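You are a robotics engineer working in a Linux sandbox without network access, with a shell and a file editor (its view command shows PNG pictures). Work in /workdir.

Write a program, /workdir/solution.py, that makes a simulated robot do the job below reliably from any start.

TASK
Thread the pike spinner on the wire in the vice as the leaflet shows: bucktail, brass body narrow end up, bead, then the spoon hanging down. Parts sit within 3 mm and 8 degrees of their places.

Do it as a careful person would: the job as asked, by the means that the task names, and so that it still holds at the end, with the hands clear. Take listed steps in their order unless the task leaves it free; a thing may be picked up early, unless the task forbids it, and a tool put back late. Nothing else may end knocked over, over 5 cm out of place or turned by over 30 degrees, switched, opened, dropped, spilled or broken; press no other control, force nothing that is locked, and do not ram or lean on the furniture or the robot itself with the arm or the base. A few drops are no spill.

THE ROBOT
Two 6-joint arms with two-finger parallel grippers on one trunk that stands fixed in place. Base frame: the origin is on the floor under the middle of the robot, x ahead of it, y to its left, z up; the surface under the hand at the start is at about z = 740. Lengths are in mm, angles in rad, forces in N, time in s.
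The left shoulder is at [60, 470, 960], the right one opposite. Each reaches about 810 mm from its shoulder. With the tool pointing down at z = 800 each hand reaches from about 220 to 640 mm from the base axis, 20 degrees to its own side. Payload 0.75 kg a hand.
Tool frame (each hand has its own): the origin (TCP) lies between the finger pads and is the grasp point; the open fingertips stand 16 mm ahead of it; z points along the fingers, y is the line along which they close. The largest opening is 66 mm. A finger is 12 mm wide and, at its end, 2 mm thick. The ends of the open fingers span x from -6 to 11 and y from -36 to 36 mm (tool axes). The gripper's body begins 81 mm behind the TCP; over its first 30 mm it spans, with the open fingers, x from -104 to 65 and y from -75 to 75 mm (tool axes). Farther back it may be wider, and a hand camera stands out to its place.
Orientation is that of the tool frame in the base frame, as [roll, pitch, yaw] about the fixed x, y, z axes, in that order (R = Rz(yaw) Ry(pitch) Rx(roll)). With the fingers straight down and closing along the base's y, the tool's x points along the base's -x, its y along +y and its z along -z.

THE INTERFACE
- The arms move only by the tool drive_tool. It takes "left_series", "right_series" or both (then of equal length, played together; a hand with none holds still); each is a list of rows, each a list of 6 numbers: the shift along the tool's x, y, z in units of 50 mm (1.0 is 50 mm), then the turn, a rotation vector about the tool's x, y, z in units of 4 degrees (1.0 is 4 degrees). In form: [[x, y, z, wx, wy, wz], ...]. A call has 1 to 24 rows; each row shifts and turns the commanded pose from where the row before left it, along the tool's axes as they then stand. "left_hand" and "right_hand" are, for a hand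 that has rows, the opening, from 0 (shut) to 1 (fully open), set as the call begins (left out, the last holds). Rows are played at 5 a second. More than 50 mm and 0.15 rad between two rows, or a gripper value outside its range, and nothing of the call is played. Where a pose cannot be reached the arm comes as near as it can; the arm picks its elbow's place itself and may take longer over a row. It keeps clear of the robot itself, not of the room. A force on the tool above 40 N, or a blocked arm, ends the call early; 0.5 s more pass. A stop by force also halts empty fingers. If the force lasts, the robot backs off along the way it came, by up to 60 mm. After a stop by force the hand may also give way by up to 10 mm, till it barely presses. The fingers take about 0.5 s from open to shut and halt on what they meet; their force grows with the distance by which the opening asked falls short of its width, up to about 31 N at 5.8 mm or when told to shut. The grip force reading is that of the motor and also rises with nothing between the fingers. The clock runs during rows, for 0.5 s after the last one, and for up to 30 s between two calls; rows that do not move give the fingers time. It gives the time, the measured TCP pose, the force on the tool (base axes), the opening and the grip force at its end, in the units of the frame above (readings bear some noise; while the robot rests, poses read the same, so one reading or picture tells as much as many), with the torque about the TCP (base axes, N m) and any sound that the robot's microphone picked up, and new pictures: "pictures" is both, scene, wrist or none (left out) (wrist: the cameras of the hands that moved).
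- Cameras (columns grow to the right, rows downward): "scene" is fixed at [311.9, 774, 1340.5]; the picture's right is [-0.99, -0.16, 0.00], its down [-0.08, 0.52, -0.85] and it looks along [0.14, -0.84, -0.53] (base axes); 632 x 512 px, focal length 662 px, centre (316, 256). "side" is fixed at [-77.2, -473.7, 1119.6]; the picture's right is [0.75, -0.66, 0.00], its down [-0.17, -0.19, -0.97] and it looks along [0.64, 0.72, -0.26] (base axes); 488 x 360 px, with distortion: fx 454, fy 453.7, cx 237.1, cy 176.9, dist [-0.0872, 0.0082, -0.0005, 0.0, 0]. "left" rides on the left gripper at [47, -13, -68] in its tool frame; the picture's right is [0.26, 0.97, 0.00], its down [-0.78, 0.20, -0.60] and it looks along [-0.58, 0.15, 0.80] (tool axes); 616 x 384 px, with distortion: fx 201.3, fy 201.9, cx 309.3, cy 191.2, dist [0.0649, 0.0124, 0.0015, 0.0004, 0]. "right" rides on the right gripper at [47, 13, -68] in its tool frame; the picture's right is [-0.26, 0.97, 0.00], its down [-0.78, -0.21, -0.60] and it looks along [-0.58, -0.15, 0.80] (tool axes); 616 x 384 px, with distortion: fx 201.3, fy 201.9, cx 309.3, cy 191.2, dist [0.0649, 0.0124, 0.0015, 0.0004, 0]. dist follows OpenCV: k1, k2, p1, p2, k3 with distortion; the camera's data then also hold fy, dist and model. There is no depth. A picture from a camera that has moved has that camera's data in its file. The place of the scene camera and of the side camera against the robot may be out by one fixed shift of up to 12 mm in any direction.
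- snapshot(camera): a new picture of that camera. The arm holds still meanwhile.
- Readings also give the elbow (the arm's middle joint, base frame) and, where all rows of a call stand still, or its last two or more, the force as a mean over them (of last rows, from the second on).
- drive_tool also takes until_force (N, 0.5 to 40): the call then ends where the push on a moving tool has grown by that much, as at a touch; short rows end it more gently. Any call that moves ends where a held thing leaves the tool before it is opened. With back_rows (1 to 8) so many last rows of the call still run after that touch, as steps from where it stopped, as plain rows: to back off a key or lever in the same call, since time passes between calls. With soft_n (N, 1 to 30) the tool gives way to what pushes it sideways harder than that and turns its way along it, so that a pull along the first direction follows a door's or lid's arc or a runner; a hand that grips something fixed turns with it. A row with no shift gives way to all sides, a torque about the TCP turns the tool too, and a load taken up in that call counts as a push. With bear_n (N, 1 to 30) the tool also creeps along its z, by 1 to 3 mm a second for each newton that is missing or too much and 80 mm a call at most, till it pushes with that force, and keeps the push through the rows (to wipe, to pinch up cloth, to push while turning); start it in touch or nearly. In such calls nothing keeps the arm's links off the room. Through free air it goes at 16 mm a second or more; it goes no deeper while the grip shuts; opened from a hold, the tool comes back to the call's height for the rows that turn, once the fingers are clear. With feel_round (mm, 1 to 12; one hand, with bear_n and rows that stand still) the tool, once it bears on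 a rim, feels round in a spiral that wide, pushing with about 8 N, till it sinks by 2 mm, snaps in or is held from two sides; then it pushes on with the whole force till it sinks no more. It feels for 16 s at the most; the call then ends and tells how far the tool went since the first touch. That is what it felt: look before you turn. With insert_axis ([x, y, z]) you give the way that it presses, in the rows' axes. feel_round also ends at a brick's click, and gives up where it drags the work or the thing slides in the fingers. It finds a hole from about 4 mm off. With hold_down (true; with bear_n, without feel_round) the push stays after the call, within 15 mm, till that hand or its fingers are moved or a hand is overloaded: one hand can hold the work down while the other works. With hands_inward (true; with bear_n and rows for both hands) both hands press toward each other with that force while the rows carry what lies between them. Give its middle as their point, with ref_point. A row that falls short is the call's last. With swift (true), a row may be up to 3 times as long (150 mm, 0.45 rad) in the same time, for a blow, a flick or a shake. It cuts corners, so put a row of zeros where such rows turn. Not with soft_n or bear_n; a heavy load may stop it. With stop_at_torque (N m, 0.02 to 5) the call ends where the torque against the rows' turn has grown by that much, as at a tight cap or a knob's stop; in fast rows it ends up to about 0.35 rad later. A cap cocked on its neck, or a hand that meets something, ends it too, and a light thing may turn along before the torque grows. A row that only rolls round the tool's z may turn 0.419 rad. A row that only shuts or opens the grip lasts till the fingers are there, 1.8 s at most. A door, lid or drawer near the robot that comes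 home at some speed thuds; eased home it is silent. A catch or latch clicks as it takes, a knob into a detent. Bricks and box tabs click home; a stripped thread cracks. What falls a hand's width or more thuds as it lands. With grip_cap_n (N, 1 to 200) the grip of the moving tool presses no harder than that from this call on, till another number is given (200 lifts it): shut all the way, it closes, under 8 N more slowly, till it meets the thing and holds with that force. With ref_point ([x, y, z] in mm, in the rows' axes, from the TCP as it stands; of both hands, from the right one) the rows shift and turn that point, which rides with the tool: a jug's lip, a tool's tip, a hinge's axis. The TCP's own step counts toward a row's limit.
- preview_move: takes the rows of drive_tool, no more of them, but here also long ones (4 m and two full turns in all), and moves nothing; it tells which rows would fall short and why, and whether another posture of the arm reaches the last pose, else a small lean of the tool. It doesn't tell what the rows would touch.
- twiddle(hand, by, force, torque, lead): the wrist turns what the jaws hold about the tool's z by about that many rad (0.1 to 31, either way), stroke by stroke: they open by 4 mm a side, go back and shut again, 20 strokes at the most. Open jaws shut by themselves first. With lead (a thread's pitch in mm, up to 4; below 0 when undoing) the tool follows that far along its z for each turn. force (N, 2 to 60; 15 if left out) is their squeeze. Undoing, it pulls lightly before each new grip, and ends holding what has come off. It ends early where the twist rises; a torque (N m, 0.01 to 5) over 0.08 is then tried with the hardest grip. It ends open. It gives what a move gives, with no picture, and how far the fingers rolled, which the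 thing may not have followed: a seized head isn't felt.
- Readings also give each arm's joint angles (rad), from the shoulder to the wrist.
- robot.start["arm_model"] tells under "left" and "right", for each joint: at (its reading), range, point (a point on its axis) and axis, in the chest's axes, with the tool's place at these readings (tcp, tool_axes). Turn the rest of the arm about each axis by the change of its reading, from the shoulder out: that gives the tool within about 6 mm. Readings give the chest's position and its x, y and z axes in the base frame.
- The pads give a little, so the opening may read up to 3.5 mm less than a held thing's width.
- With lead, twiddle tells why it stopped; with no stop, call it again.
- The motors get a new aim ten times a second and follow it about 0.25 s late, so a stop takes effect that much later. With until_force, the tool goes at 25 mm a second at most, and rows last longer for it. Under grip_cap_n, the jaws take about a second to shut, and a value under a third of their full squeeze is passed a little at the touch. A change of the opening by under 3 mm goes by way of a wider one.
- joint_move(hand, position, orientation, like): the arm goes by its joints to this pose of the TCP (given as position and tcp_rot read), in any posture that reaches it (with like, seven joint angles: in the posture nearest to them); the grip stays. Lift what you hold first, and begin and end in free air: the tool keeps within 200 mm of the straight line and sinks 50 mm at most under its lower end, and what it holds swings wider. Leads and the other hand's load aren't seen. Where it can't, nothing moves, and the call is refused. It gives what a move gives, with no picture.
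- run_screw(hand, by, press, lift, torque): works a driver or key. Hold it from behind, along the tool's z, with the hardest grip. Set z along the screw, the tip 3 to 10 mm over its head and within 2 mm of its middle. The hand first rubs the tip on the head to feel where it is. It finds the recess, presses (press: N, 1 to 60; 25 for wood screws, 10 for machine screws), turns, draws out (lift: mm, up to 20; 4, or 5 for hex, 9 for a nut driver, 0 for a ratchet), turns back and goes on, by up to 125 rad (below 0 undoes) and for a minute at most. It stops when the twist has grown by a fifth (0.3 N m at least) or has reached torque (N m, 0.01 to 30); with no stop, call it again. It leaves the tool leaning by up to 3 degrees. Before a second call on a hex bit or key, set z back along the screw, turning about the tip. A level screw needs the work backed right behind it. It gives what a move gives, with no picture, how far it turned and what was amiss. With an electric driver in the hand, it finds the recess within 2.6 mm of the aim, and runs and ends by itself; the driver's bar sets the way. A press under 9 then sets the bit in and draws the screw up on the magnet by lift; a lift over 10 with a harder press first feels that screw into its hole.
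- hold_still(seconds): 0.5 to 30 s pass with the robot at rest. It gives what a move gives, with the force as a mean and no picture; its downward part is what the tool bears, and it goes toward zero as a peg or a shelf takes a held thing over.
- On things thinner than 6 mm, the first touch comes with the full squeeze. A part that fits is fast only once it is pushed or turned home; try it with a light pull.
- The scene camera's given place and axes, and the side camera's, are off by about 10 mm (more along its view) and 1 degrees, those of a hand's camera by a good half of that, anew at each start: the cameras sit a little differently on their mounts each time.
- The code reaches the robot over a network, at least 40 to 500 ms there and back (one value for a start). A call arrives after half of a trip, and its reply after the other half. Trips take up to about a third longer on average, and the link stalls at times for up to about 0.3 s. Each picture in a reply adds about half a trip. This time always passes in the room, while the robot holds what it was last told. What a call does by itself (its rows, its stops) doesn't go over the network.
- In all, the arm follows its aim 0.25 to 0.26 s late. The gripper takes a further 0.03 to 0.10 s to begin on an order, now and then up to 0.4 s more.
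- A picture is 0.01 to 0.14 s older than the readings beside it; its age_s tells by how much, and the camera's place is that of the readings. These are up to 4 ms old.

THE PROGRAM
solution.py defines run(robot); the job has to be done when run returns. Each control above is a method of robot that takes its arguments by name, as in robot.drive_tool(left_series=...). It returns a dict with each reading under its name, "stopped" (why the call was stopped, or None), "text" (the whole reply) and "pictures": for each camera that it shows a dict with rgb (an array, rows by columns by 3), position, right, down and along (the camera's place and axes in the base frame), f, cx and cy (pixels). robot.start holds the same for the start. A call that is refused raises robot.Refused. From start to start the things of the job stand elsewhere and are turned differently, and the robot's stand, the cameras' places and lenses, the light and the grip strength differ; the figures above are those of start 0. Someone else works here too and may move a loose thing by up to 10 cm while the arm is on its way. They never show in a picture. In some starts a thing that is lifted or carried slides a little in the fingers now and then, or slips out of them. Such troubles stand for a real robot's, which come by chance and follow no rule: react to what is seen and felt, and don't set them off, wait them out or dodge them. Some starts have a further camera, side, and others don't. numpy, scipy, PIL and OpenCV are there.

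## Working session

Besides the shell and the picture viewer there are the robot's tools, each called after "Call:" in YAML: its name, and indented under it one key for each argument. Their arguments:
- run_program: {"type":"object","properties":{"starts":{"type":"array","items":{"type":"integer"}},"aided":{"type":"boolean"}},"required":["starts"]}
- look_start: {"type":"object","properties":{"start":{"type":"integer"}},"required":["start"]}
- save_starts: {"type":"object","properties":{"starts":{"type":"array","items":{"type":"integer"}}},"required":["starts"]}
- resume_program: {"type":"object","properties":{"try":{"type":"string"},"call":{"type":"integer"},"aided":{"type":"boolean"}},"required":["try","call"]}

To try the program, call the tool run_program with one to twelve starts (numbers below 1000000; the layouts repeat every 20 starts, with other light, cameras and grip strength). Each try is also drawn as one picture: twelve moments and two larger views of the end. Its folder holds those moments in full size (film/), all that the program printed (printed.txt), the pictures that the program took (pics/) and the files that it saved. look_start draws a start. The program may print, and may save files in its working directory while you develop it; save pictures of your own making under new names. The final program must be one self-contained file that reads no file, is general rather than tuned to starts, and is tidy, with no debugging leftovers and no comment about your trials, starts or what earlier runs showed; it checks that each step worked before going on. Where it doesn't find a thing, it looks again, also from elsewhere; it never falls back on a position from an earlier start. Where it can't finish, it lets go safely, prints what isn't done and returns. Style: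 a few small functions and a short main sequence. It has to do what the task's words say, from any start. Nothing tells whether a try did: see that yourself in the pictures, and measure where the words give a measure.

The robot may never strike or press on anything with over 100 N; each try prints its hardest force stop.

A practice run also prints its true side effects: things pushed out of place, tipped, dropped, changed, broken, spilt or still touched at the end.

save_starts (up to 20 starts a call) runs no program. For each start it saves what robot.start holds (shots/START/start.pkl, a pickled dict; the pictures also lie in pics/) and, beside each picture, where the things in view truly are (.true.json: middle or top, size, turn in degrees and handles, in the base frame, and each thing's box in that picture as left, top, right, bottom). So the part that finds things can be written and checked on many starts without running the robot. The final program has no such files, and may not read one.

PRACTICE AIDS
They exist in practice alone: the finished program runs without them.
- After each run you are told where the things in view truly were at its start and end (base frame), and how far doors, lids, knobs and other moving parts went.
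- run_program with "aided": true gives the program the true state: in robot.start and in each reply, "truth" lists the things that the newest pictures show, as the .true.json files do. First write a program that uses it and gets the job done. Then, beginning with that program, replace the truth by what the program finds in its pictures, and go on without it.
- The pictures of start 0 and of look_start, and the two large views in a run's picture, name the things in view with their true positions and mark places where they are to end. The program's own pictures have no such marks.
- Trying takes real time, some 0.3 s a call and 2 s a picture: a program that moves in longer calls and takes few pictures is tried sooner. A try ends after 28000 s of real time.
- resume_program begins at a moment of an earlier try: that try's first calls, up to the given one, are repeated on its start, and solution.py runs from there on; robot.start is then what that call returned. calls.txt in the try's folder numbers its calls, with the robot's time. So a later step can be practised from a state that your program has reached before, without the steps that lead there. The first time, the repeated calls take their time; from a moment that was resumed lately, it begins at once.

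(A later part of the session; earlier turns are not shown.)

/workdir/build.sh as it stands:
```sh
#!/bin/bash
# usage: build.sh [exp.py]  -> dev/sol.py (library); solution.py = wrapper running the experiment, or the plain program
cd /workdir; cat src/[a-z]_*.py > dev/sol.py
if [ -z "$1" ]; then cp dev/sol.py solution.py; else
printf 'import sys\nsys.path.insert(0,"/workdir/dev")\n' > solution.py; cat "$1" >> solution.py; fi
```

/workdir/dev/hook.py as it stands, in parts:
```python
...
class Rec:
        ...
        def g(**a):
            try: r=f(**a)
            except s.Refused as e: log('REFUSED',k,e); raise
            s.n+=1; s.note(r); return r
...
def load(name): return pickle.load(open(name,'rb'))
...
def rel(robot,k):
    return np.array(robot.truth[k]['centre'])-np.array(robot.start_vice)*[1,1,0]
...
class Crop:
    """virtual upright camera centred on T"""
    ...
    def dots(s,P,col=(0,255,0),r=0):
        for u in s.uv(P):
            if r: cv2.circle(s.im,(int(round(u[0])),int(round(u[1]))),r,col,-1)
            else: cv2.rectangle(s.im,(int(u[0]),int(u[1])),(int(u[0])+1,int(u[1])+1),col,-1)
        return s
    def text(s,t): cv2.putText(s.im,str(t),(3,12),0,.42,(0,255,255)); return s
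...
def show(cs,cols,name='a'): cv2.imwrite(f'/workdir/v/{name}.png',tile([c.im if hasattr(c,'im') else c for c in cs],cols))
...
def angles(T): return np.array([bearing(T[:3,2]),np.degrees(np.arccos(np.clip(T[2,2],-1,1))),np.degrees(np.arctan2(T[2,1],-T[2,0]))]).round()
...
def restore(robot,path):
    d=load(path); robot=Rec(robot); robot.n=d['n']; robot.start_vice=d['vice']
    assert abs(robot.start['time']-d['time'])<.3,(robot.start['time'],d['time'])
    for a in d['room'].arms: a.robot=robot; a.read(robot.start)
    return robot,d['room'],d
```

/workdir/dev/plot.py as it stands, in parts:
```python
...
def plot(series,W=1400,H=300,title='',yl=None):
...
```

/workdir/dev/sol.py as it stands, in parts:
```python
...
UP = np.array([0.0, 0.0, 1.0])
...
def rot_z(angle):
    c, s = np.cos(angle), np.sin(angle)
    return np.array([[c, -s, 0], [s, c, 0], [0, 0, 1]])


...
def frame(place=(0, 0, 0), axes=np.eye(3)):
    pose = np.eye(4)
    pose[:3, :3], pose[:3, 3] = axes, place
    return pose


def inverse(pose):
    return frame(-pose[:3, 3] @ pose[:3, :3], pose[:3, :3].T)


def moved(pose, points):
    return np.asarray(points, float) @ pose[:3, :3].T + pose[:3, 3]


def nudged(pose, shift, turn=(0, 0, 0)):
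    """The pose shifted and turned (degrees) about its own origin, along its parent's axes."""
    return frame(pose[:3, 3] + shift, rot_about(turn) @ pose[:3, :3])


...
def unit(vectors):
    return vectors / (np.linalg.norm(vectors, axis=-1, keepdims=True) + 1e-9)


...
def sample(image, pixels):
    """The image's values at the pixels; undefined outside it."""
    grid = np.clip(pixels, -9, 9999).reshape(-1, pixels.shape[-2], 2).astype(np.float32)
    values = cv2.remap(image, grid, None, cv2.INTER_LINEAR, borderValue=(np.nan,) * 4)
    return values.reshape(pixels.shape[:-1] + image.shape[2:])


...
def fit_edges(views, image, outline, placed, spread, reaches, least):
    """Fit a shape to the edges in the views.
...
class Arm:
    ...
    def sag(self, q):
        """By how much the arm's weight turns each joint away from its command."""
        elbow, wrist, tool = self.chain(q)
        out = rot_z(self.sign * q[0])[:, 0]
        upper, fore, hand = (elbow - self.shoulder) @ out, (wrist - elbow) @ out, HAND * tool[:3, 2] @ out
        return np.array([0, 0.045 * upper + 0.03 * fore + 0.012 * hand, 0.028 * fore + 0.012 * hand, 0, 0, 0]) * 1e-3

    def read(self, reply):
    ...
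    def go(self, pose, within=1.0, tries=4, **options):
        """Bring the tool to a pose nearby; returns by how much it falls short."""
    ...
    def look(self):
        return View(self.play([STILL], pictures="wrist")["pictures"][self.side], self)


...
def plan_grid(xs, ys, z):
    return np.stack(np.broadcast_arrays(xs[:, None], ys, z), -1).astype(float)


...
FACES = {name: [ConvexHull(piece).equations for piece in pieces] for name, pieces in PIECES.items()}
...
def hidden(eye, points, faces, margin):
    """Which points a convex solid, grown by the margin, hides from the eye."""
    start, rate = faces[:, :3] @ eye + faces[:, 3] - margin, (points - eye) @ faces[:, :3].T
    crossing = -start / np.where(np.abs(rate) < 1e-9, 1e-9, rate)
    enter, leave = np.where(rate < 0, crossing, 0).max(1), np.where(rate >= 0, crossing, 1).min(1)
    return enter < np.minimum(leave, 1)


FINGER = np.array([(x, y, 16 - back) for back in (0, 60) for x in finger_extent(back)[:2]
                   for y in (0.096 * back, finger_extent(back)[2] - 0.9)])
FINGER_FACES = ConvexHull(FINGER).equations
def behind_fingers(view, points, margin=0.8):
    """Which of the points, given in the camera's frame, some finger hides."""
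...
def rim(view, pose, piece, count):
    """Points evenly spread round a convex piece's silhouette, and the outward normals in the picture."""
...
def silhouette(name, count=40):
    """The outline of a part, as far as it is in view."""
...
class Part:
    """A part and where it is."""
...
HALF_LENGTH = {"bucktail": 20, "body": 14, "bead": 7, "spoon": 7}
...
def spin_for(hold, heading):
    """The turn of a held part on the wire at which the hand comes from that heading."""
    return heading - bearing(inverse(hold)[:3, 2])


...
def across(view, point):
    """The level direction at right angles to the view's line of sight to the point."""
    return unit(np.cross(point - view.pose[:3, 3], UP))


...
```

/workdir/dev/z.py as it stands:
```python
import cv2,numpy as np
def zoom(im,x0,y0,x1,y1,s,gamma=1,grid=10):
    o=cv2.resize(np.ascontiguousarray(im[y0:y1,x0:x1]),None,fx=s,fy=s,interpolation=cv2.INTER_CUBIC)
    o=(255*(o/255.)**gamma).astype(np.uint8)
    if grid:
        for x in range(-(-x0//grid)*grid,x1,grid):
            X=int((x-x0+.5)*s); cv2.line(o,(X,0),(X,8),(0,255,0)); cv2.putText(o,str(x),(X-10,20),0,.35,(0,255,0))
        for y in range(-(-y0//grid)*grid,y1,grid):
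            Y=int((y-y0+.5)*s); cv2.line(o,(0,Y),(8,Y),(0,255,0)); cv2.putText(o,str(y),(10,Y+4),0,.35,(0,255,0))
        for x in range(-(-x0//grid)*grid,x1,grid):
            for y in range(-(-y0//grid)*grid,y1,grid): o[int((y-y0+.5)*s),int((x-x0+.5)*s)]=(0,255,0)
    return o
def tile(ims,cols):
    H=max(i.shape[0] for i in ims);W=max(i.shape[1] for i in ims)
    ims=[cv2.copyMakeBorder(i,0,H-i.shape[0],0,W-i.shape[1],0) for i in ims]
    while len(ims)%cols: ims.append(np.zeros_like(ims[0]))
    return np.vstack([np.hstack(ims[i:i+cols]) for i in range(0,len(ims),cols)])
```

View /workdir/v/a.png

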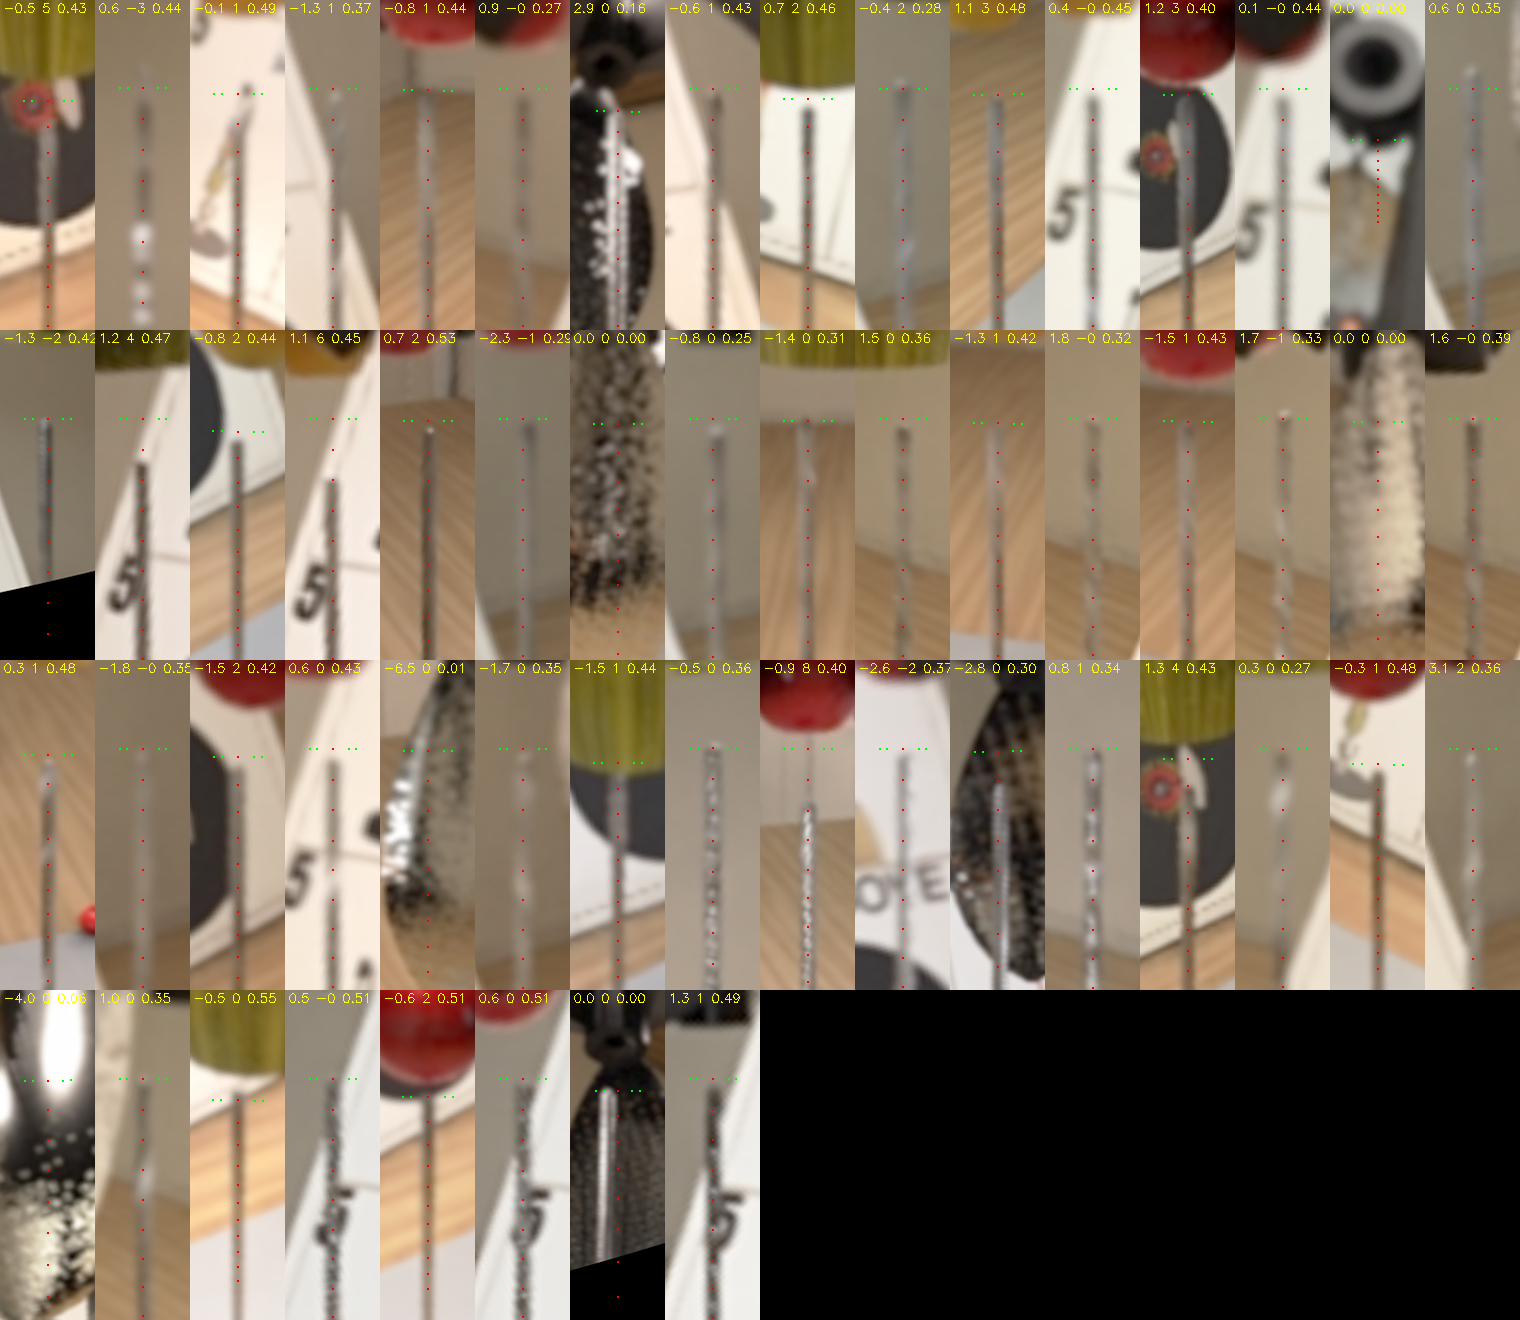

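```bash
cd /workdir && cat > src/j_wire.py <<'E'
# ---------------------------------------------------------------- seeing the wire and the part in the hand

def across(view, point):
    """The level direction at right angles to the view's line of sight to the point."""
    return unit(np.cross(point - view.pose[:3, 3], UP))


def find_wire(view, tip, reach, part=None):
    """How far across from tip the view shows the wire, or None where it does not; the part may cover it."""
    heights, offsets = np.arange(-42, -3, 0.75), np.arange(-reach - 2, reach + 2.05, 0.1)
    points = tip + heights[:, None, None] * UP + offsets[:, None] * across(view, tip)
    strip = gaussian_filter1d(sample(view.tone, view.pixels(points)), 1, axis=0)
    covered = behind_fingers(view, moved(inverse(view.pose), points.reshape(-1, 3)), 1.5)
    if part:
        eye, local = moved(inverse(part.pose), view.pose[:3, 3]), moved(inverse(part.pose), points.reshape(-1, 3))
        for faces in FACES[part.name]:
            covered |= hidden(eye, 2 * local - eye, faces, 1.5)
    strip[covered.reshape(strip.shape[:2])] = np.nan
    ridge = np.minimum(*(np.linalg.norm(strip[:, 20:-20] - beside, axis=2) for beside in (strip[:, 4:-36], strip[:, 36:-4])))
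    score = gaussian_filter1d(np.nansum(ridge / (ridge + 4), 0) / (np.isfinite(ridge).sum(0) + 12), 2)
    best, usual = score.argmax(), np.quantile(score, 0.3)
    near = np.maximum(score - 0.6 * score[best] - 0.4 * usual, 0) * (np.abs(np.arange(len(score)) - best) < 14)
    return near @ offsets[20:-20] / near.sum() if score[best] - usual > 0.15 and np.isfinite(ridge[:, best]).sum() > 12 else None


def find_hand(view, arm, part):
    """By how much the other hand's view shows this arm's fingers beside their reckoned place."""
    tool = arm.tool()
    eye, marks = inverse(view.pose) @ tool, []
    for side in (-1, 1):
        points, normals = rim(view, eye, (FINGER + [0, arm.width / 2, 0]) * [1, side, 1], 120)
        mirrored = moved(inverse(eye), np.r_[[[0, 0, 0]], moved(eye, points)]) * [1, -side, 1] - [0, arm.width / 2, 0]
        free = (points[:, 2] > -20) & ~hidden(mirrored[0], mirrored[1:], FINGER_FACES, 0.5)
        marks.append(np.c_[moved(tool, points), normals][free])
    points, normals = np.hsplit(np.vstack(marks), [3])
    steps = np.arange(-9, 9.1, 0.4)
    shifts = plan_grid(steps, steps, 0).reshape(-1, 3) @ view.pose[:3, :3].T
    shifts -= np.outer(shifts @ unit(tool[:3, 3] - view.pose[:3, 3]), unit(tool[:3, 3] - view.pose[:3, 3]))
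    pixels = view.pixels(points + shifts[:, None])
    rise = np.nan_to_num(sample(view.light, pixels + 1.2 * normals) - sample(view.light, pixels - 1.2 * normals))
    return shifts[(rise / (np.abs(rise) + 40)).mean(1).argmax()]


def fit_held(name, views, pose, loose):
    """The held part's pose from its own hand's view and, if given, the other hand's, whose height may be out."""
    def placed(x, view):
        return inverse(view.pose) @ nudged(pose, x[:3] + x[6] * UP * views.index(view), x[3:6])

    spread = np.r_[[loose] * 3, [0.01 if name == "bead" else 3 * loose] * 3, 1]
    x, shares = fit_edges(views, "rgb", silhouette(name, 60), placed, spread, (4, 3, 2, 2), 3)
    return nudged(pose, x[:3], x[3:6]), shares
E
./build.sh >/dev/null; cat > dev/t9.py <<'E'
from hook import *
import sys
cs=[]
class A: pass
for s in sys.argv[1:]:
    for d in load(f'/workdir/runs/016_start{s}/hover.pkl'):
        k=d['k']; hold=d['hold'].copy(); 
        if k!='spoon': hold[1,3]=0
        pose=d['tool']@hold; a,b=d['views']; arm=A(); arm.tool=lambda:d['tool']; arm.width=d['width']
        sh=find_hand(b,arm,None); b.pose=nudged(b.pose,-sh); b.fingers[1]=(inverse(b.pose)@d['tool'],d['width'])
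        p2,q=fit_held(k,[a,b],pose,1)
        dl=inverse(d['tool'])@p2
        print(s,k,sh,q,dl[:3,3]-hold[:3,3],angles(p2)[:2])
        for v in (a,b):
            c=Crop(v,moved(p2,[5,0,-15] if k=='spoon' else [0,0,0]),.25 if k in('spoon','bucktail') else .17,(190,280),.6); P,n=silhouette(k)(v,inverse(v.pose)@p2); c.dots(moved(p2,P)); c.text(f"{s} {k}")
            if v is b:
                for side in(-1,1): c.dots(moved(d['tool'],rim(v,inverse(v.pose)@d['tool'],(FINGER+[0,d['width']/2,0])*[1,side,1],60)[0]),(255,255,0))
            cs.append(c)
show(cs,8)
E
cd dev && python3 t9.py 0 13 16 19 3 8
```

```text
0 bucktail [ 1.4  -0.91 -0.7 ] [0.87 0.76] [ 0.15 -0.04 -0.63] [169.   2.]
0 body [1.41 1.56 1.41] [0.54 0.93] [ 1.5   0.22 -2.85] [168.   2.]
0 bead [ 0.56 -0.35 -2.83] [0.93 0.83] [-0.62  0.3   0.66] [-58.   0.]
0 spoon [3.97 3.4  4.96] [0.7  0.66] [ 0.26 -0.03 -1.37] [-9.  2.]
13 bucktail [0.11 0.39 2.33] [0.77 0.62] [ 2.35 -0.03 -2.98] [29.  1.]
13 body [-1.37  1.61 -2.02] [0.91 0.34] [ 0.61  0.04 -0.68] [142.   2.]
13 bead [ 0.39 -0.28 -3.66] [0.89 1.  ] [ 1.2   0.02 -1.51] [-58.   0.]
13 spoon [-1.08 -0.96  3.73] [0.93 0.7 ] [ 0.65 -0.1  -0.71] [-67.   4.]
16 bucktail [ 0.55 -0.62  1.19] [0.68 1.  ] [ 1.24 -0.09 -1.17] [144.   3.]
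16 body [ 0.29 -0.15 -1.47] [0.85 0.94] [ 0.76  0.24 -0.72] [-67.   2.]
16 bead [-2.43 -2.23  0.57] [0.82 0.5 ] [-0.76 -0.08  0.05] [10.  0.]
16 spoon [ 0.6   0.42 -1.61] [0.57 0.36] [-0.41  1.04 -0.79] [140.   3.]
19 bucktail [ 3.12 -1.93 -3.2 ] [0.76 0.24] [ 0.98 -0.26 -0.48] [-115.    2.]
19 body [-8.83  5.84  4.09] [0.89 0.36] [ 0.86 -0.1  -0.3 ] [117.   4.]
19 bead [ 0.61 -0.33 -1.62] [0.64 0.31] [-0.86 -0.5   2.06] [-15.   0.]
19 spoon [ 0.07  0.04 -2.2 ] [0.81 0.82] [1.71 0.28 0.38] [98.  1.]
3 body [ 1.79  1.33 -1.93] [0.84 0.73] [ 0.41 -0.18 -2.31] [-130.    2.]
3 bead [ 0.02  0.04 -0.99] [0.96 1.  ] [ 1.34  0.17 -0.24] [63.  0.]
3 spoon [-2.29 -1.82  0.49] [0.63 0.31] [-0.73 -0.52  1.33] [2. 3.]
8 bucktail [-0.76  0.68 -0.09] [0.79 0.79] [-0.27  0.14  0.51] [54.  1.]
8 bead [-0.68  0.6  -0.46] [0.85 1.  ] [ 1.13 -0.31  1.03] [-121.    0.]
8 spoon [ 1.45 -1.1   0.04] [0.46 0.75] [ 2.28 -0.2  -1.17] [77.  2.]
```

View /workdir/v/a.png

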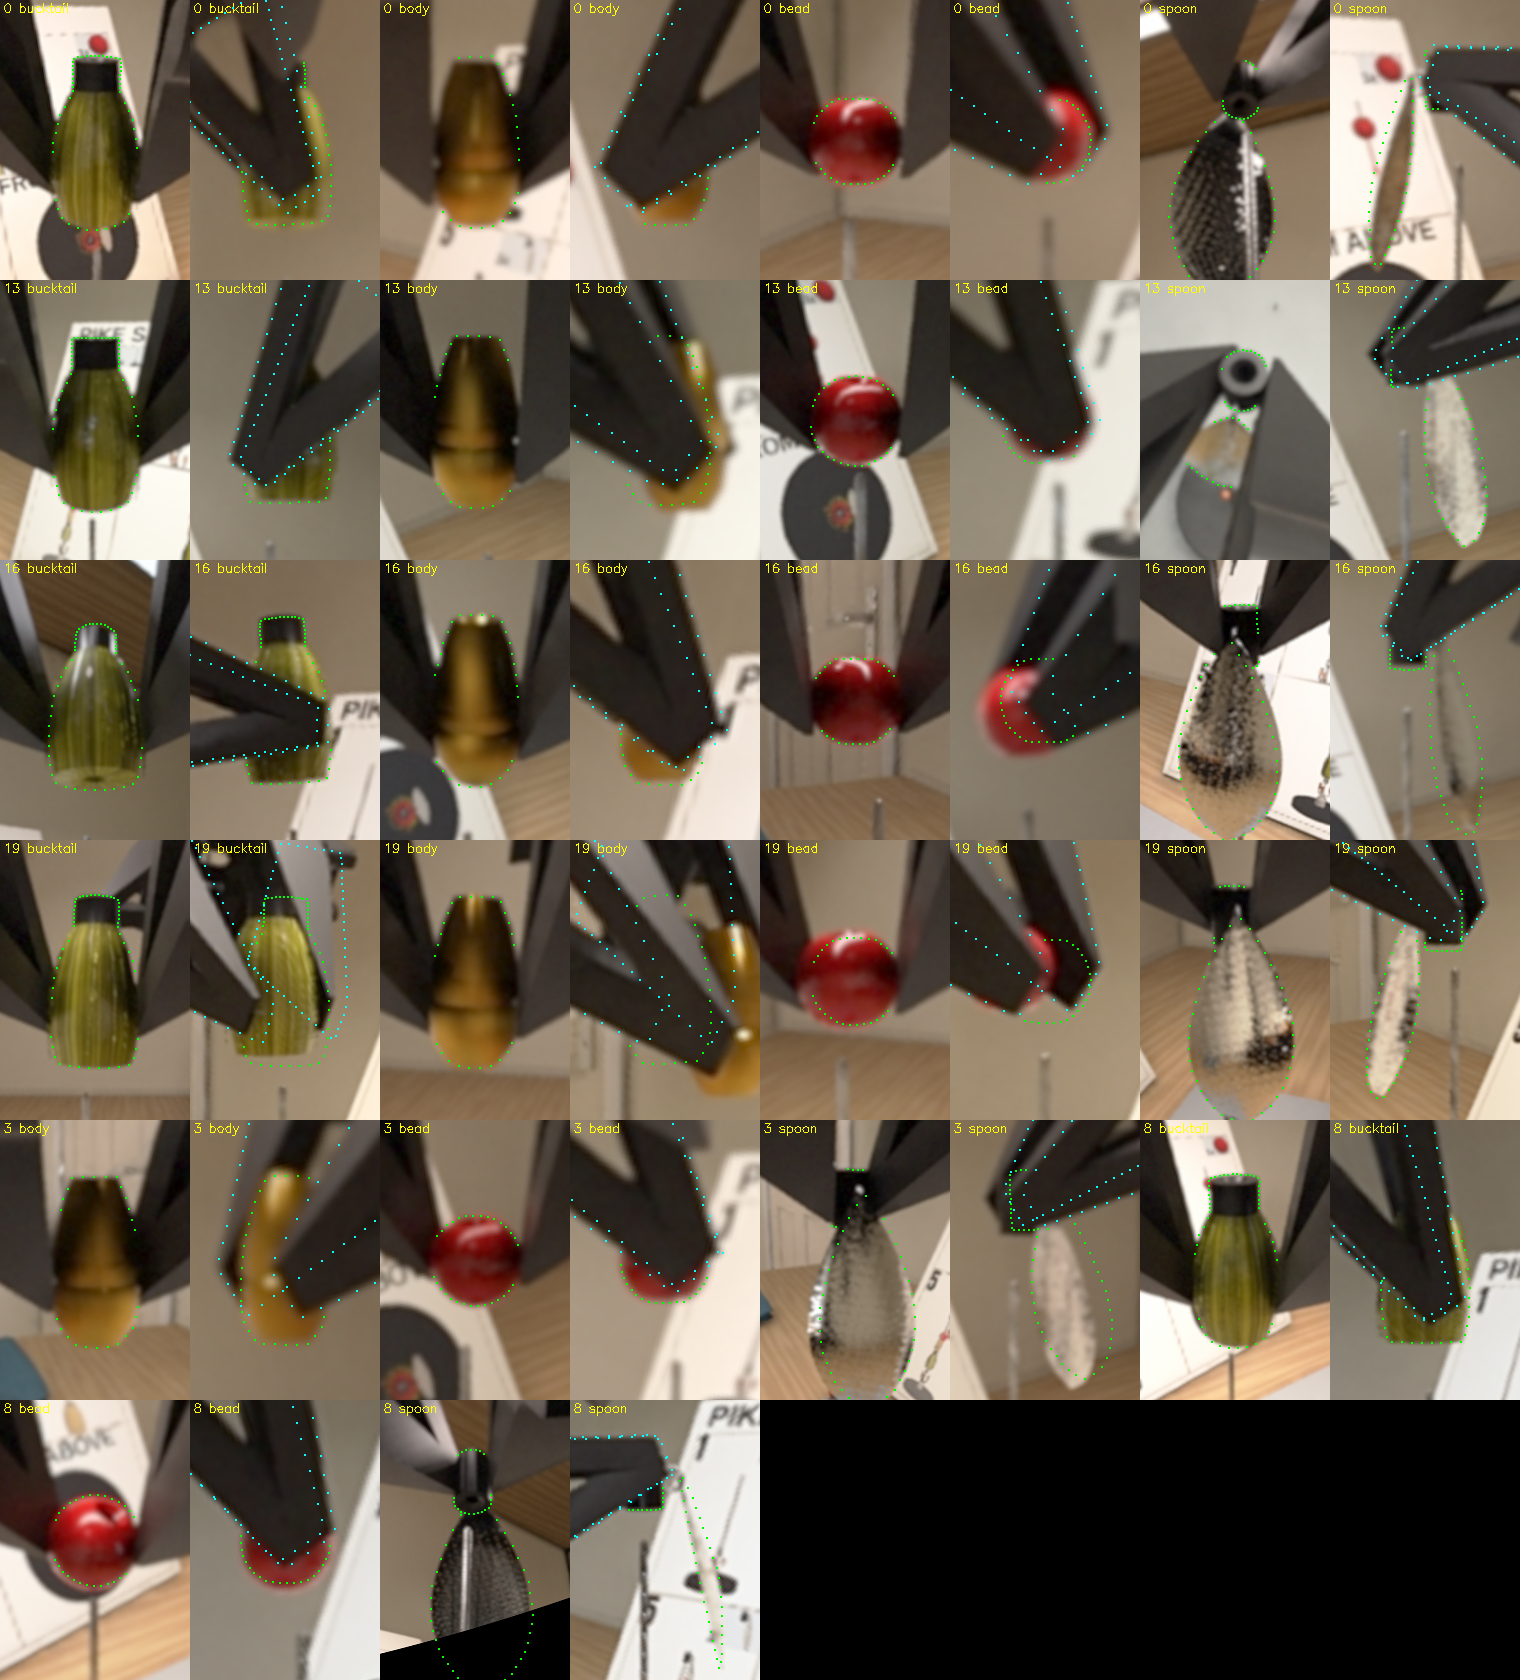

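```bash
cd /workdir && grep checkpoint runs/016_start0/log.txt runs/016_start8/log.txt runs/016_start13/log.txt; cat > dev/x4.py <<'E'
from hook import *
def measure(arm,obs,k,g,tip,loose=1):
    own,other=arm.look(),obs.look(); part=Part(k,arm.tool()@g.hold)
    sh=find_hand(other,arm,None); other.pose=nudged(other.pose,-sh); other.fingers.append((inverse(other.pose)@arm.tool(),arm.width))
    part.pose,q=fit_held(k,[own,other],part.pose,loose); g.hold=inverse(arm.tool())@part.pose
    off=[find_wire(v,tip,7,part) for v in(own,other)]
    tip=tip+np.linalg.lstsq([across(v,tip) for v in(own,other)],[o or 0 for o in off],rcond=None)[0]; tip[2]=942-sh[2]
    return tip,q,off
def run(robot):
    import glob
    for f in glob.glob('/workdir/runs/016_start*/ck_*.pkl'):
        d=load(f)
        if abs(d['time']-robot.start['time'])<.25 and np.abs(d['room'].arms[0].joints-np.delete(robot.start['left_joint angles'],2)).max()<.02: break
    robot,room,d=restore(robot,f); g,k=d['g'],d['k']; arm=g.arm; obs=[a for a in room.arms if a is not arm][0]; tip=room.wire[:3,3]; g.hold[1,3]*=k=='spoon'
    def at(gap,off=(0,0)): return frame(tip+[*off,HALF_LENGTH[k]+gap],rot_z(np.radians(spin_for(g.hold,g.heading))))@inverse(g.hold)
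    def mouth(): return moved(arm.tool()@g.hold,[0,0,-HALF_LENGTH[k]])-tip
    if k=='spoon':
        side=arm.tool()[:3,1]*22; arm.go(nudged(at(10),side),tries=1); v=arm.look(); o=find_wire(v,tip,7,Part(k,arm.tool()@g.hold)); print('side',o); tip=tip+o*across(v,tip); arm.go(at(10))
    tip,q,off=measure(arm,obs,k,g,tip); arm.go(at(8)); tip,q,off=measure(arm,obs,k,g,tip,.5); print(k,tip,q,off,g.hold[:3,3],g.hold[:3,2])
    for r,a in((0,0),(1,0),(1.5,90),(1.5,270),(2,180),(2,0),(2.5,90),(3,270),(3.5,180),(4.5,0)):
        o=r*rot_z(np.radians(a+g.heading))[:2,0]
        arm.go(at(7,o),tries=1); arm.go(at(2.5,o),within=.5,tries=3,pace=3); m0=mouth(); f0=np.array(robot.last[arm.side+'_ft_force'])
        arm.go(at(-7,o),tries=1,pace=2,learn=0); m1=mouth(); f1=np.array(robot.last[arm.side+'_ft_force']); arm.look(); obs.look(); tr=rel(robot,k); tv=rel(robot,'vice')
        arm.go(at(8),tries=1,pace=4,learn=0); h=g.hold; t0=tip; tip,q,off=measure(arm,obs,k,g,tip,1)
        print(r,a,m0.round(1),m1.round(1),(f1-f0).round(1),tr,'slip',(g.hold[:3,3]-h[:3,3]).round(1),round(np.degrees(np.arccos(min(1,g.hold[:3,2]@h[:3,2])))),'tip',(tip-t0).round(1))
E
./build.sh dev/x4.py
```

```text
runs/016_start0/log.txt:checkpoint bucktail 78 147.5
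runs/016_start0/log.txt:checkpoint body 135 253.4
runs/016_start0/log.txt:checkpoint bead 182 340.7
runs/016_start0/log.txt:checkpoint spoon 233 434.6
runs/016_start8/log.txt:checkpoint bucktail 78 164.7
runs/016_start8/log.txt:checkpoint bead 156 324.5
runs/016_start8/log.txt:checkpoint spoon 208 428.1
runs/016_start13/log.txt:checkpoint bucktail 77 153.7
runs/016_start13/log.txt:checkpoint body 129 257.7
runs/016_start13/log.txt:checkpoint bead 178 355.4
runs/016_start13/log.txt:checkpoint spoon 232 459.2
```

Call:
resume_program:
  try: "016_start0"
  call: 78
  aided: true

```text
start 0: the program crashed; ended at 146 s after 0 calls; force stops 0; side effects: spinner tail is still touched; picture: runs/017_start0/film.png
truly, at the start (base frame, mm): yellow bucktail middle [379.0, 71.0, 760.0], turned -82.0 degrees; brass spinner body middle [423.0, -58.0, 764.0], turned 108.0 degrees; red bead middle [569.0, 209.0, 757.0], turned 145.0 degrees; spinner spoon middle [436.0, -15.0, 758.0], turned 155.0 degrees; spinner vice middle [520.0, 50.0, 846.0], turned -90.0 degrees; spinner board middle [520.0, 50.0, 779.0], turned -90.0 degrees
truly, at the end (base frame, mm): yellow bucktail middle [520.0, 50.0, 976.0], turned -5.0 degrees; brass spinner body middle [423.0, -58.0, 764.0], turned 108.0 degrees; red bead middle [569.0, 209.0, 757.0], turned 145.0 degrees; spinner spoon middle [436.0, -15.0, 758.0], turned 155.0 degrees; spinner vice middle [520.0, 50.0, 846.0], turned -90.0 degrees; spinner board middle [520.0, 50.0, 779.0], turned -90.0 degrees; pike spinner leaflet middle [784.0, 55.0, 873.0], turned -94.0 degrees
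Traceback (most recent call last):
  File "solution.py", line 16, in run
    robot,room,d=restore(robot,f); g,k=d['g'],d['k']; arm=g.arm; obs=[a for a in room.arms if a is not arm][0]; tip=room.wire[:3,3]; g.hold[1,3]*=k=='spoon'
                 ~~~~~~~^^^^^^^^^
  File "/workdir/dev/hook.py", line 89, in restore
    assert abs(robot.start['time']-d['time'])<.3,(robot.start['time'],d['time'])
           ^^^^^^^^^^^^^^^^^^^^^^^^^^^^^^^^^^^^^
AssertionError: (145.6, 150.2)
```

Call:
resume_program:
  try: "016_start0"
  call: 135
  aided: true

```text
start 0: the program crashed; ended at 251 s after 0 calls; force stops 0; side effects: spinner body is still touched; picture: runs/018_start0/film.png
truly, at the start (base frame, mm): yellow bucktail middle [379.0, 71.0, 760.0], turned -82.0 degrees; brass spinner body middle [423.0, -58.0, 764.0], turned 108.0 degrees; red bead middle [569.0, 209.0, 757.0], turned 145.0 degrees; spinner spoon middle [436.0, -15.0, 758.0], turned 155.0 degrees; spinner vice middle [520.0, 50.0, 846.0], turned -90.0 degrees; spinner board middle [520.0, 50.0, 779.0], turned -90.0 degrees
truly, at the end (base frame, mm): yellow bucktail middle [379.0, 70.0, 760.0], turned -76.0 degrees; brass spinner body middle [519.0, 50.0, 973.0], turned 160.0 degrees; red bead middle [569.0, 209.0, 757.0], turned 145.0 degrees; spinner spoon middle [436.0, -15.0, 758.0], turned 155.0 degrees; spinner vice middle [520.0, 50.0, 846.0], turned -90.0 degrees; spinner board middle [520.0, 50.0, 779.0], turned -90.0 degrees; pike spinner leaflet middle [784.0, 55.0, 873.0], turned -94.0 degrees
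Traceback (most recent call last):
  File "solution.py", line 16, in run
    robot,room,d=restore(robot,f); g,k=d['g'],d['k']; arm=g.arm; obs=[a for a in room.arms if a is not arm][0]; tip=room.wire[:3,3]; g.hold[1,3]*=k=='spoon'
                 ~~~~~~~^^^^^^^^^
  File "/workdir/dev/hook.py", line 89, in restore
    assert abs(robot.start['time']-d['time'])<.3,(robot.start['time'],d['time'])
           ^^^^^^^^^^^^^^^^^^^^^^^^^^^^^^^^^^^^^
AssertionError: (250.6, 150.2)
```

```bash
cd /workdir && sed -n '76,80p;133,137p' runs/016_start0/calls.txt; python3 - <<'E'
s=open('dev/hook.py').read()
s=s.replace("    assert abs(robot.start['time']-d['time'])<.3,(robot.start['time'],d['time'])\n","")
s+='''
def find_checkpoint(robot,pattern):
    def off(f):
        d=load(f); return sum(np.abs(a.joints-np.delete(robot.start[a.side+'_joint angles'],2)).sum() for a in d['room'].arms)+abs(d['time']-robot.start['time'])/100
    f=min(glob.glob(f'/workdir/runs/{pattern}/ck_*.pkl'),key=off); print(f,round(off(f),3)); return restore(robot,f)
'''
open('dev/hook.py','w').write(s)
s=open('dev/x4.py').read()
a=s.index('    import glob'); b=s.index("g,k=d['g']")
s=s[:a]+"    robot,room,d=find_checkpoint(robot,'016_*'); "+s[b:]
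open('dev/x4.py','w').write(s)
E
./build.sh dev/x4.py
```

```text
76 145.5 s joint_move
77 146.5 s drive_tool
78 147.5 s drive_tool
79 151.6 s drive_tool
80 152.4 s joint_move
133 251.6 s joint_move
134 252.5 s drive_tool
135 253.4 s drive_tool
136 257.8 s drive_tool
137 258.7 s joint_move
```

Call:
resume_program:
  try: "016_start0"
  call: 78
  aided: true

```text
start 0: the program ran to its end; ended at 286 s after 105 calls; force stops 0; side effects: spinner tail is still touched; picture: runs/019_start0/film.png
truly, at the start (base frame, mm): yellow bucktail middle [379.0, 71.0, 760.0], turned -82.0 degrees; brass spinner body middle [423.0, -58.0, 764.0], turned 108.0 degrees; red bead middle [569.0, 209.0, 757.0], turned 145.0 degrees; spinner spoon middle [436.0, -15.0, 758.0], turned 155.0 degrees; spinner vice middle [520.0, 50.0, 846.0], turned -90.0 degrees; spinner board middle [520.0, 50.0, 779.0], turned -90.0 degrees
truly, at the end (base frame, mm): yellow bucktail middle [520.0, 50.0, 969.0], turned -5.0 degrees; brass spinner body middle [423.0, -58.0, 764.0], turned 108.0 degrees; red bead middle [569.0, 209.0, 757.0], turned 145.0 degrees; spinner spoon middle [436.0, -15.0, 758.0], turned 155.0 degrees; spinner vice middle [520.0, 50.0, 846.0], turned -90.0 degrees; spinner board middle [520.0, 50.0, 779.0], turned -90.0 degrees; pike spinner leaflet middle [784.0, 55.0, 873.0], turned -94.0 degrees
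/workdir/runs/016_start0/ck_bucktail.pkl 0.047
bucktail [ -0.47   0.66 942.73] [0.95 0.69] [np.float64(0.05115067348674208), np.float64(-0.2913206429787088)] [-2.4  -0.05  1.12] [-0.56  0.   -0.83]
0 0 [-0.3  0.5  0.9] [-0.3 -0.4 -5.6] [0.2 0.5 2. ] [ -1.   0. 954.] slip [ 0. -0.  0.] 1 tip [-0.1  0.2 -0.5]
1 0 [ 1.  -0.6  1.2] [ 0.4 -1.1 -6.1] [ 0.6 -0.7  0. ] [  0.   0. 954.] slip [ 0.1 -0.  -0.1] 0 tip [-0.5  0.2  4.4]
1.5 90 [0.9 1.1 2.4] [ 1.   0.5 -4.7] [ 8.5 -7.3  2.9] [  0.   1. 960.] slip [-0.1 -0.  -0.3] 1 tip [ 0.3 -0.3 -4.4]
1.5 270 [-1.2 -0.5  2.7] [-0.2 -0.5 -6.4] [-6.3  6.1  0.4] [ -1.   0. 954.] slip [0.1 0.1 0.3] 0 tip [ 0.3  0.2 -0.2]
2 180 [-1.5  1.9  1.6] [-1.   0.8 -6.3] [ 3.  -2.9  2.4] [ -1.   1. 954.] slip [ 0.1 -0.   0.1] 0 tip [-0.2  0.  -0. ]
2 0 [ 1.1 -1.6  1.3] [ 3.7 -3.4  1.1] [-1.4  4.1  8.2] [  3.  -3. 962.] slip [-0.3  0.   0.2] 2 tip [ 0.1 -0.3  0.3]
2.5 90 [1.2 1.8 2.3] [ 0.5  0.6 -6.2] [ 0.2 -1.5  2.9] [ -1.   1. 953.] slip [-0.3  0.2  0.2] 1 tip [ 0.5 -0.   0.3]
3 270 [-1.7 -2.4  3.6] [ 0.1 -0.4 -7.3] [0.6 1.6 5.2] [ -1.   0. 954.] slip [ 0.4 -0.3 -0.4] 1 tip [-0.3  0.1 -0. ]
3.5 180 [-3.1  2.4  2.6] [-1.3  0.9 -0.5] [-4.4  4.4  3.7] [ -2.   1. 960.] slip [-0.4  0.2  0.1] 1 tip [-0.1 -0.1 -0. ]
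4.5 0 [ 4.6 -1.9  3.7] [ 5.9 -3.2  0.8] [0.4 1.5 9.5] [  5.  -3. 962.] slip [-0.1  0.1  0.2] 1 tip [ 0.5 -0.1 -0.3]
```

Call:
resume_program:
  try: "016_start0"
  call: 135
  aided: true

```text
start 0: the program ran to its end; ended at 397 s after 107 calls; force stops 0; side effects: spinner body is still touched; picture: runs/020_start0/film.png
truly, at the start (base frame, mm): yellow bucktail middle [379.0, 71.0, 760.0], turned -82.0 degrees; brass spinner body middle [423.0, -58.0, 764.0], turned 108.0 degrees; red bead middle [569.0, 209.0, 757.0], turned 145.0 degrees; spinner spoon middle [436.0, -15.0, 758.0], turned 155.0 degrees; spinner vice middle [520.0, 50.0, 846.0], turned -90.0 degrees; spinner board middle [520.0, 50.0, 779.0], turned -90.0 degrees
truly, at the end (base frame, mm): yellow bucktail middle [379.0, 70.0, 760.0], turned -76.0 degrees; brass spinner body middle [521.0, 48.0, 963.0], turned 155.0 degrees; red bead middle [569.0, 209.0, 757.0], turned 145.0 degrees; spinner spoon middle [436.0, -15.0, 758.0], turned 155.0 degrees; spinner vice middle [520.0, 50.0, 846.0], turned -90.0 degrees; spinner board middle [520.0, 50.0, 779.0], turned -90.0 degrees; pike spinner leaflet middle [784.0, 55.0, 873.0], turned -94.0 degrees
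/workdir/runs/016_start0/ck_body.pkl 0.066
body [ -0.78  -0.81 940.89] [0.64 0.89] [np.float64(0.3520635227890524), np.float64(0.7848298137926267)] [ 2.62 -0.17  4.68] [-0.72  0.01 -0.69]
0 0 [-0.8 -1.3  0.5] [ 1.1 -0.7 -6.4] [-2.  -1.6  4.5] [  1.  -1. 949.] slip [-0.4  0.2 -0.2] 1 tip [ 0.2  0.7 -0.7]
1 0 [0.8 0.9 0.2] [ 1.2  0.3 -6.9] [5.8 8.7 3.6] [  1.   1. 948.] slip [-0.   0.2 -0.2] 1 tip [-0.1  0.  -0.4]
1.5 90 [-0.9  1.7  3.5] [ 0.8  0.9 -5.6] [ 7.4 11.4  4.2] [  1.   2. 948.] slip [-0.5  0.2 -0.4] 7 tip [-0.1 -0.1 -0. ]
1.5 270 [ 0.6 -1.5  0.1] [ 0.9 -0.5 -5.1] [-1.3 -0.4  0.9] [  1.   1. 949.] slip [-0.2 -0.2  0.2] 1 tip [ 0.1 -0.5 -0.1]
2 180 [-1.2 -1.9  2.3] [-0.5 -1.6 -4.3] [8.1 7.3 2.5] [ -1.  -1. 949.] slip [ 0.2  0.1 -0.3] 1 tip [-0.1 -0.1  0.4]
2 0 [0.2 0.6 1. ] [ 1.6  1.3 -4.7] [-5.4 -6.   3.1] [  2.   2. 949.] slip [ 0.   0.  -0.1] 1 tip [-0.2 -0.1  0.2]
2.5 90 [-2.   1.2  1. ] [-0.5 -0.9 -7.6] [-6.4 -5.2  4.7] [  0.   0. 947.] slip [-0.1 -0.1  0.3] 1 tip [ 0.3  0.4 -0.3]
3 270 [ 2.7 -2.5  2.3] [ 0.6 -0.7 -7.9] [5.7 6.6 3.1] [  1.   0. 946.] slip [-0.  -0.1  0.2] 1 tip [-0.1 -0.2 -0.4]
3.5 180 [-2.  -1.7  6.2] [-1.4 -2.  -5.9] [-1.6 -0.6  3. ] [ -1.  -2. 948.] slip [ 0.2  0.2 -0.4] 1 tip [-0.5 -0.2  0.6]
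4.5 0 [2.9 2.6 0.7] [ 2.6  5.3 -1.8] [-1.  -1.4  6.3] [  3.   6. 953.] slip [-0.1 -0.1  0.3] 1 tip [0.1 0.  0.1]
```

Call:
resume_program:
  try: "016_start0"
  call: 182
  aided: true

```text
start 0: the program ran to its end; ended at 480 s after 103 calls; force stops 0; side effects: spinner bead is still touched; picture: runs/021_start0/film.png
truly, at the start (base frame, mm): yellow bucktail middle [379.0, 71.0, 760.0], turned -82.0 degrees; brass spinner body middle [423.0, -58.0, 764.0], turned 108.0 degrees; red bead middle [569.0, 209.0, 757.0], turned 145.0 degrees; spinner spoon middle [436.0, -15.0, 758.0], turned 155.0 degrees; spinner vice middle [520.0, 50.0, 846.0], turned -90.0 degrees; spinner board middle [520.0, 50.0, 779.0], turned -90.0 degrees
truly, at the end (base frame, mm): yellow bucktail middle [379.0, 70.0, 760.0], turned -76.0 degrees; brass spinner body middle [422.0, -55.0, 764.0], turned 104.0 degrees; red bead middle [519.0, 51.0, 957.0], turned 150.0 degrees; spinner spoon middle [436.0, -14.0, 758.0], turned 155.0 degrees; spinner vice middle [520.0, 50.0, 846.0], turned -90.0 degrees; spinner board middle [520.0, 50.0, 779.0], turned -90.0 degrees; pike spinner leaflet middle [784.0, 55.0, 873.0], turned -94.0 degrees
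/workdir/runs/016_start0/ck_bead.pkl 0.115
bead [  0.43   0.28 944.83] [0.98 0.63] [np.float64(0.12267980954472717), np.float64(-0.20118734492226284)] [ 3.95  0.22 10.76] [-0.79 -0.   -0.61]
0 0 [-1.8 -0.3  1.6] [-0.7  0.2 -6.2] [-2.8  2.1  3.7] [ -1.   0. 944.] slip [-0.4 -0.1  0.5] 0 tip [-0.   0.2 -0.8]
1 0 [ 0.1 -1.1  2.4] [-0.  -1.  -6.3] [ 5.1 -3.2  3.6] [ -1.   0. 942.] slip [ 0.2 -0.  -0.2] 0 tip [ 0.2  0.1 -0. ]
1.5 90 [-0.1 -1.1  3.4] [ 0.5  0.6 -7.1] [-3.6  1.4  3.6] [  0.   1. 942.] slip [-0.3  0.1  0.4] 0 tip [-0.  -0.5 -0.3]
1.5 270 [-2.2 -1.1  3.4] [-0.5 -0.4 -5.9] [ 0.4 -1.8  0.8] [ -1.   0. 943.] slip [ 0.1 -0.1 -0. ] 0 tip [ 0.   0.4 -0.1]
2 180 [0.4 1.7 3.7] [-0.5  0.5 -5.8] [ 2.9 -2.   4.1] [ -1.   1. 943.] slip [ 0.2 -0.  -0.4] 0 tip [-0.2  0.2  0.7]
2 0 [ 1.8 -2.3  3.9] [ 1.7 -3.7 -1. ] [-2.5  2.7  6.1] [  1.  -4. 949.] slip [ 0.7 -0.1 -1.1] 0 tip [ 2.4 -4.6 -3. ]
2.5 90 [ 2.6 -0.2  3.9] [ 2.4  0.4 -5.3] [-8.1  4.   1.5] [  5.  -5. 941.] slip [-0.  0. -0.] 0 tip [-0.1  0.4  0.3]
3 270 [-4.4 -0.3  0.3] [-2.1 -2.7 -3.4] [ 6.4 -3.4  1.4] [  0.  -8. 943.] slip [-0.5  0.2  0.8] 0 tip [-2.4  4.3  2.2]
3.5 180 [-0.6  3.1  2.3] [-0.5  1.5 -1.4] [ 0.8 -0.6  2.2] [ -1.   1. 948.] slip [-0.2  0.1  0.4] 0 tip [0.  0.4 0. ]
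4.5 0 [ 1.6 -3.9  3.3] [-0.1 -7.4 -3.4] [-3.2  2.6  3.9] [ -1.  -7. 946.] slip [-0.1 -0.1  0.1] 0 tip [ 0.3 -0.7  0.6]
```

Call:
resume_program:
  try: "016_start0"
  call: 233
  aided: true

```text
start 0: the program ran to its end; ended at 575 s after 109 calls; force stops 0; side effects: spinner blade is still touched; picture: runs/022_start0/film.png
truly, at the start (base frame, mm): yellow bucktail middle [379.0, 71.0, 760.0], turned -82.0 degrees; brass spinner body middle [423.0, -58.0, 764.0], turned 108.0 degrees; red bead middle [569.0, 209.0, 757.0], turned 145.0 degrees; spinner spoon middle [436.0, -15.0, 758.0], turned 155.0 degrees; spinner vice middle [520.0, 50.0, 846.0], turned -90.0 degrees; spinner board middle [520.0, 50.0, 779.0], turned -90.0 degrees
truly, at the end (base frame, mm): yellow bucktail middle [379.0, 70.0, 760.0], turned -76.0 degrees; brass spinner body middle [422.0, -56.0, 764.0], turned 104.0 degrees; red bead middle [569.0, 207.0, 757.0], turned 144.0 degrees; spinner spoon middle [524.0, 55.0, 935.0], turned 35.0 degrees; spinner vice middle [520.0, 50.0, 846.0], turned -90.0 degrees; spinner board middle [520.0, 50.0, 779.0], turned -90.0 degrees; pike spinner leaflet middle [784.0, 55.0, 873.0], turned -94.0 degrees
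/workdir/runs/016_start0/ck_spoon.pkl 0.093
side 3.4942065704893137
spoon [ -2.45  -4.31 936.47] [0.64 0.69] [None, np.float64(0.6820208695150337)] [ 5.38 -0.07 11.28] [-0.91 -0.    0.41]
0 0 [0.1 0.3 0.8] [-0.6 -0.8 -5.1] [0.8 2.  1.1] [  5.   3. 921.] slip [-0.1 -0.2  0.4] 1 tip [-0.2 -0.1  0.5]
1 0 [0.4 0.  3.9] [ 1.5  1.  -5.7] [ 0.1 -0.6  1.5] [  7.   5. 921.] slip [-0.   0.   0.1] 0 tip [0.3 0.1 0.3]
1.5 90 [-0.5  0.8  3.6] [-0.1  0.6 -6.7] [-8.  -9.5  6.7] [  6.   4. 920.] slip [ 0.   0.  -0.1] 0 tip [0.2 0.1 0. ]
1.5 270 [ 2.5 -2.7  2.3] [ 0.   0.6 -7.4] [-6.  -8.3  6.2] [  6.   5. 920.] slip [-0.1  0.   0.1] 0 tip [-0.1 -0.   0.4]
2 180 [-1.8 -1.1  2.4] [-1.1 -0.6  0.1] [-5.2 -8.3  8.3] [  5.   3. 927.] slip [ 0.  -0.   0.1] 1 tip [-0.3 -0.1 -0.4]
2 0 [ 0.1  0.4 -2.3] [ 2.4  1.4 -6.9] [-5.2 -4.4  2.4] [  8.   5. 920.] slip [ 0.  -0.1 -0.1] 0 tip [0.2 0.1 0. ]
2.5 90 [-1.6  2.1  2.9] [-2.2  2.6  1.4] [-0.3  0.5  1.5] [  4.   7. 929.] slip [ 0. -0. -0.] 0 tip [0.4 0.1 0.2]
3 270 [ 2.  -2.8  2.5] [-0.1 -0.7 -7.1] [-0.8  0.3  0.7] [  6.   4. 920.] slip [ 0.   0.1 -0.1] 0 tip [-0.5 -0.2 -0.3]
3.5 180 [-3.4 -2.   3.4] [-2.2 -2.3  1.2] [-9.1 -9.7  9.8] [  4.   2. 928.] slip [ 0.  -0.  -0.2] 0 tip [0.5 0.2 0.2]
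4.5 0 [3.8 2.1 2.7] [ 4.8  2.2 -5.3] [-5.4 -8.9  5.2] [ 11.   6. 922.] slip [-0.   0.1  0.2] 0 tip [-0.4 -0.1 -0.6]
```

```bash
cd /workdir/dev && cat > t10.py <<'E'
from hook import *
import matplotlib; matplotlib.use('Agg'); import matplotlib.pyplot as plt
fig,ax=plt.subplots(6,3,figsize=(17,15))
for col,s in enumerate((0,13,19)):
    L=load(f'/workdir/runs/016_start{s}/drives.pkl'); room=load(f'/workdir/runs/016_start{s}/ck_spoon.pkl')['room']
    for a,c in zip(room.arms,'rb'):
        R=[l for l in L if l[0]==a.side]; j0,goal,aim,j1=[np.array([r[k] for r in R]) for k in(1,2,3,4)]
        e=(j1-aim-np.array([a.sag(q) for q in goal]))*1000; mv=(j1-j0)*1000
        for j in range(6):
            ax[j,col].plot(np.arcsinh(mv[:,j]),e[:,j],c+'.'); ax[j,col].grid(True)
plt.tight_layout(); plt.savefig('/workdir/v/a.png',dpi=80)
E
python3 t10.py 2>&1 | tail -3; cat plot.py
```

```text
    import matplotlib; matplotlib.use('Agg'); import matplotlib.pyplot as plt
    ^^^^^^^^^^^^^^^^^
ModuleNotFoundError: No module named 'matplotlib'
import numpy as np,cv2
COL=[(255,0,0),(0,160,0),(0,0,255),(200,160,0),(200,0,200),(0,160,200),(0,0,0),(120,120,120)]
def plot(series,W=1400,H=300,title='',yl=None):
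    im=np.full((H,W,3),255,np.uint8); a=np.concatenate([np.ravel(s) for s in series]); lo,hi=yl or (a.min(),a.max()+1e-9)
    st=10**np.floor(np.log10((hi-lo)/2)); st*=1 if (hi-lo)/st<12 else 2
    Y=lambda v:int(H-10-(v-lo)/(hi-lo)*(H-20))
    for v in np.arange(np.ceil(lo/st)*st,hi,st): cv2.line(im,(0,Y(v)),(W,Y(v)),(220,)*3); cv2.putText(im,f'{v:.3g}',(0,Y(v)),0,.4,(0,0,0))
    for k,s in enumerate(series):
        pts=np.array([(30+i*(W-40)/max(1,len(s)-1),Y(v)) for i,v in enumerate(s)],np.int32)
        cv2.polylines(im,[pts],False,COL[k%8],1,cv2.LINE_AA)
        for p in pts: cv2.circle(im,tuple(int(v) for v in p),1,COL[k%8],-1)
    cv2.putText(im,title,(60,14),0,.5,(0,0,0)); return im
```

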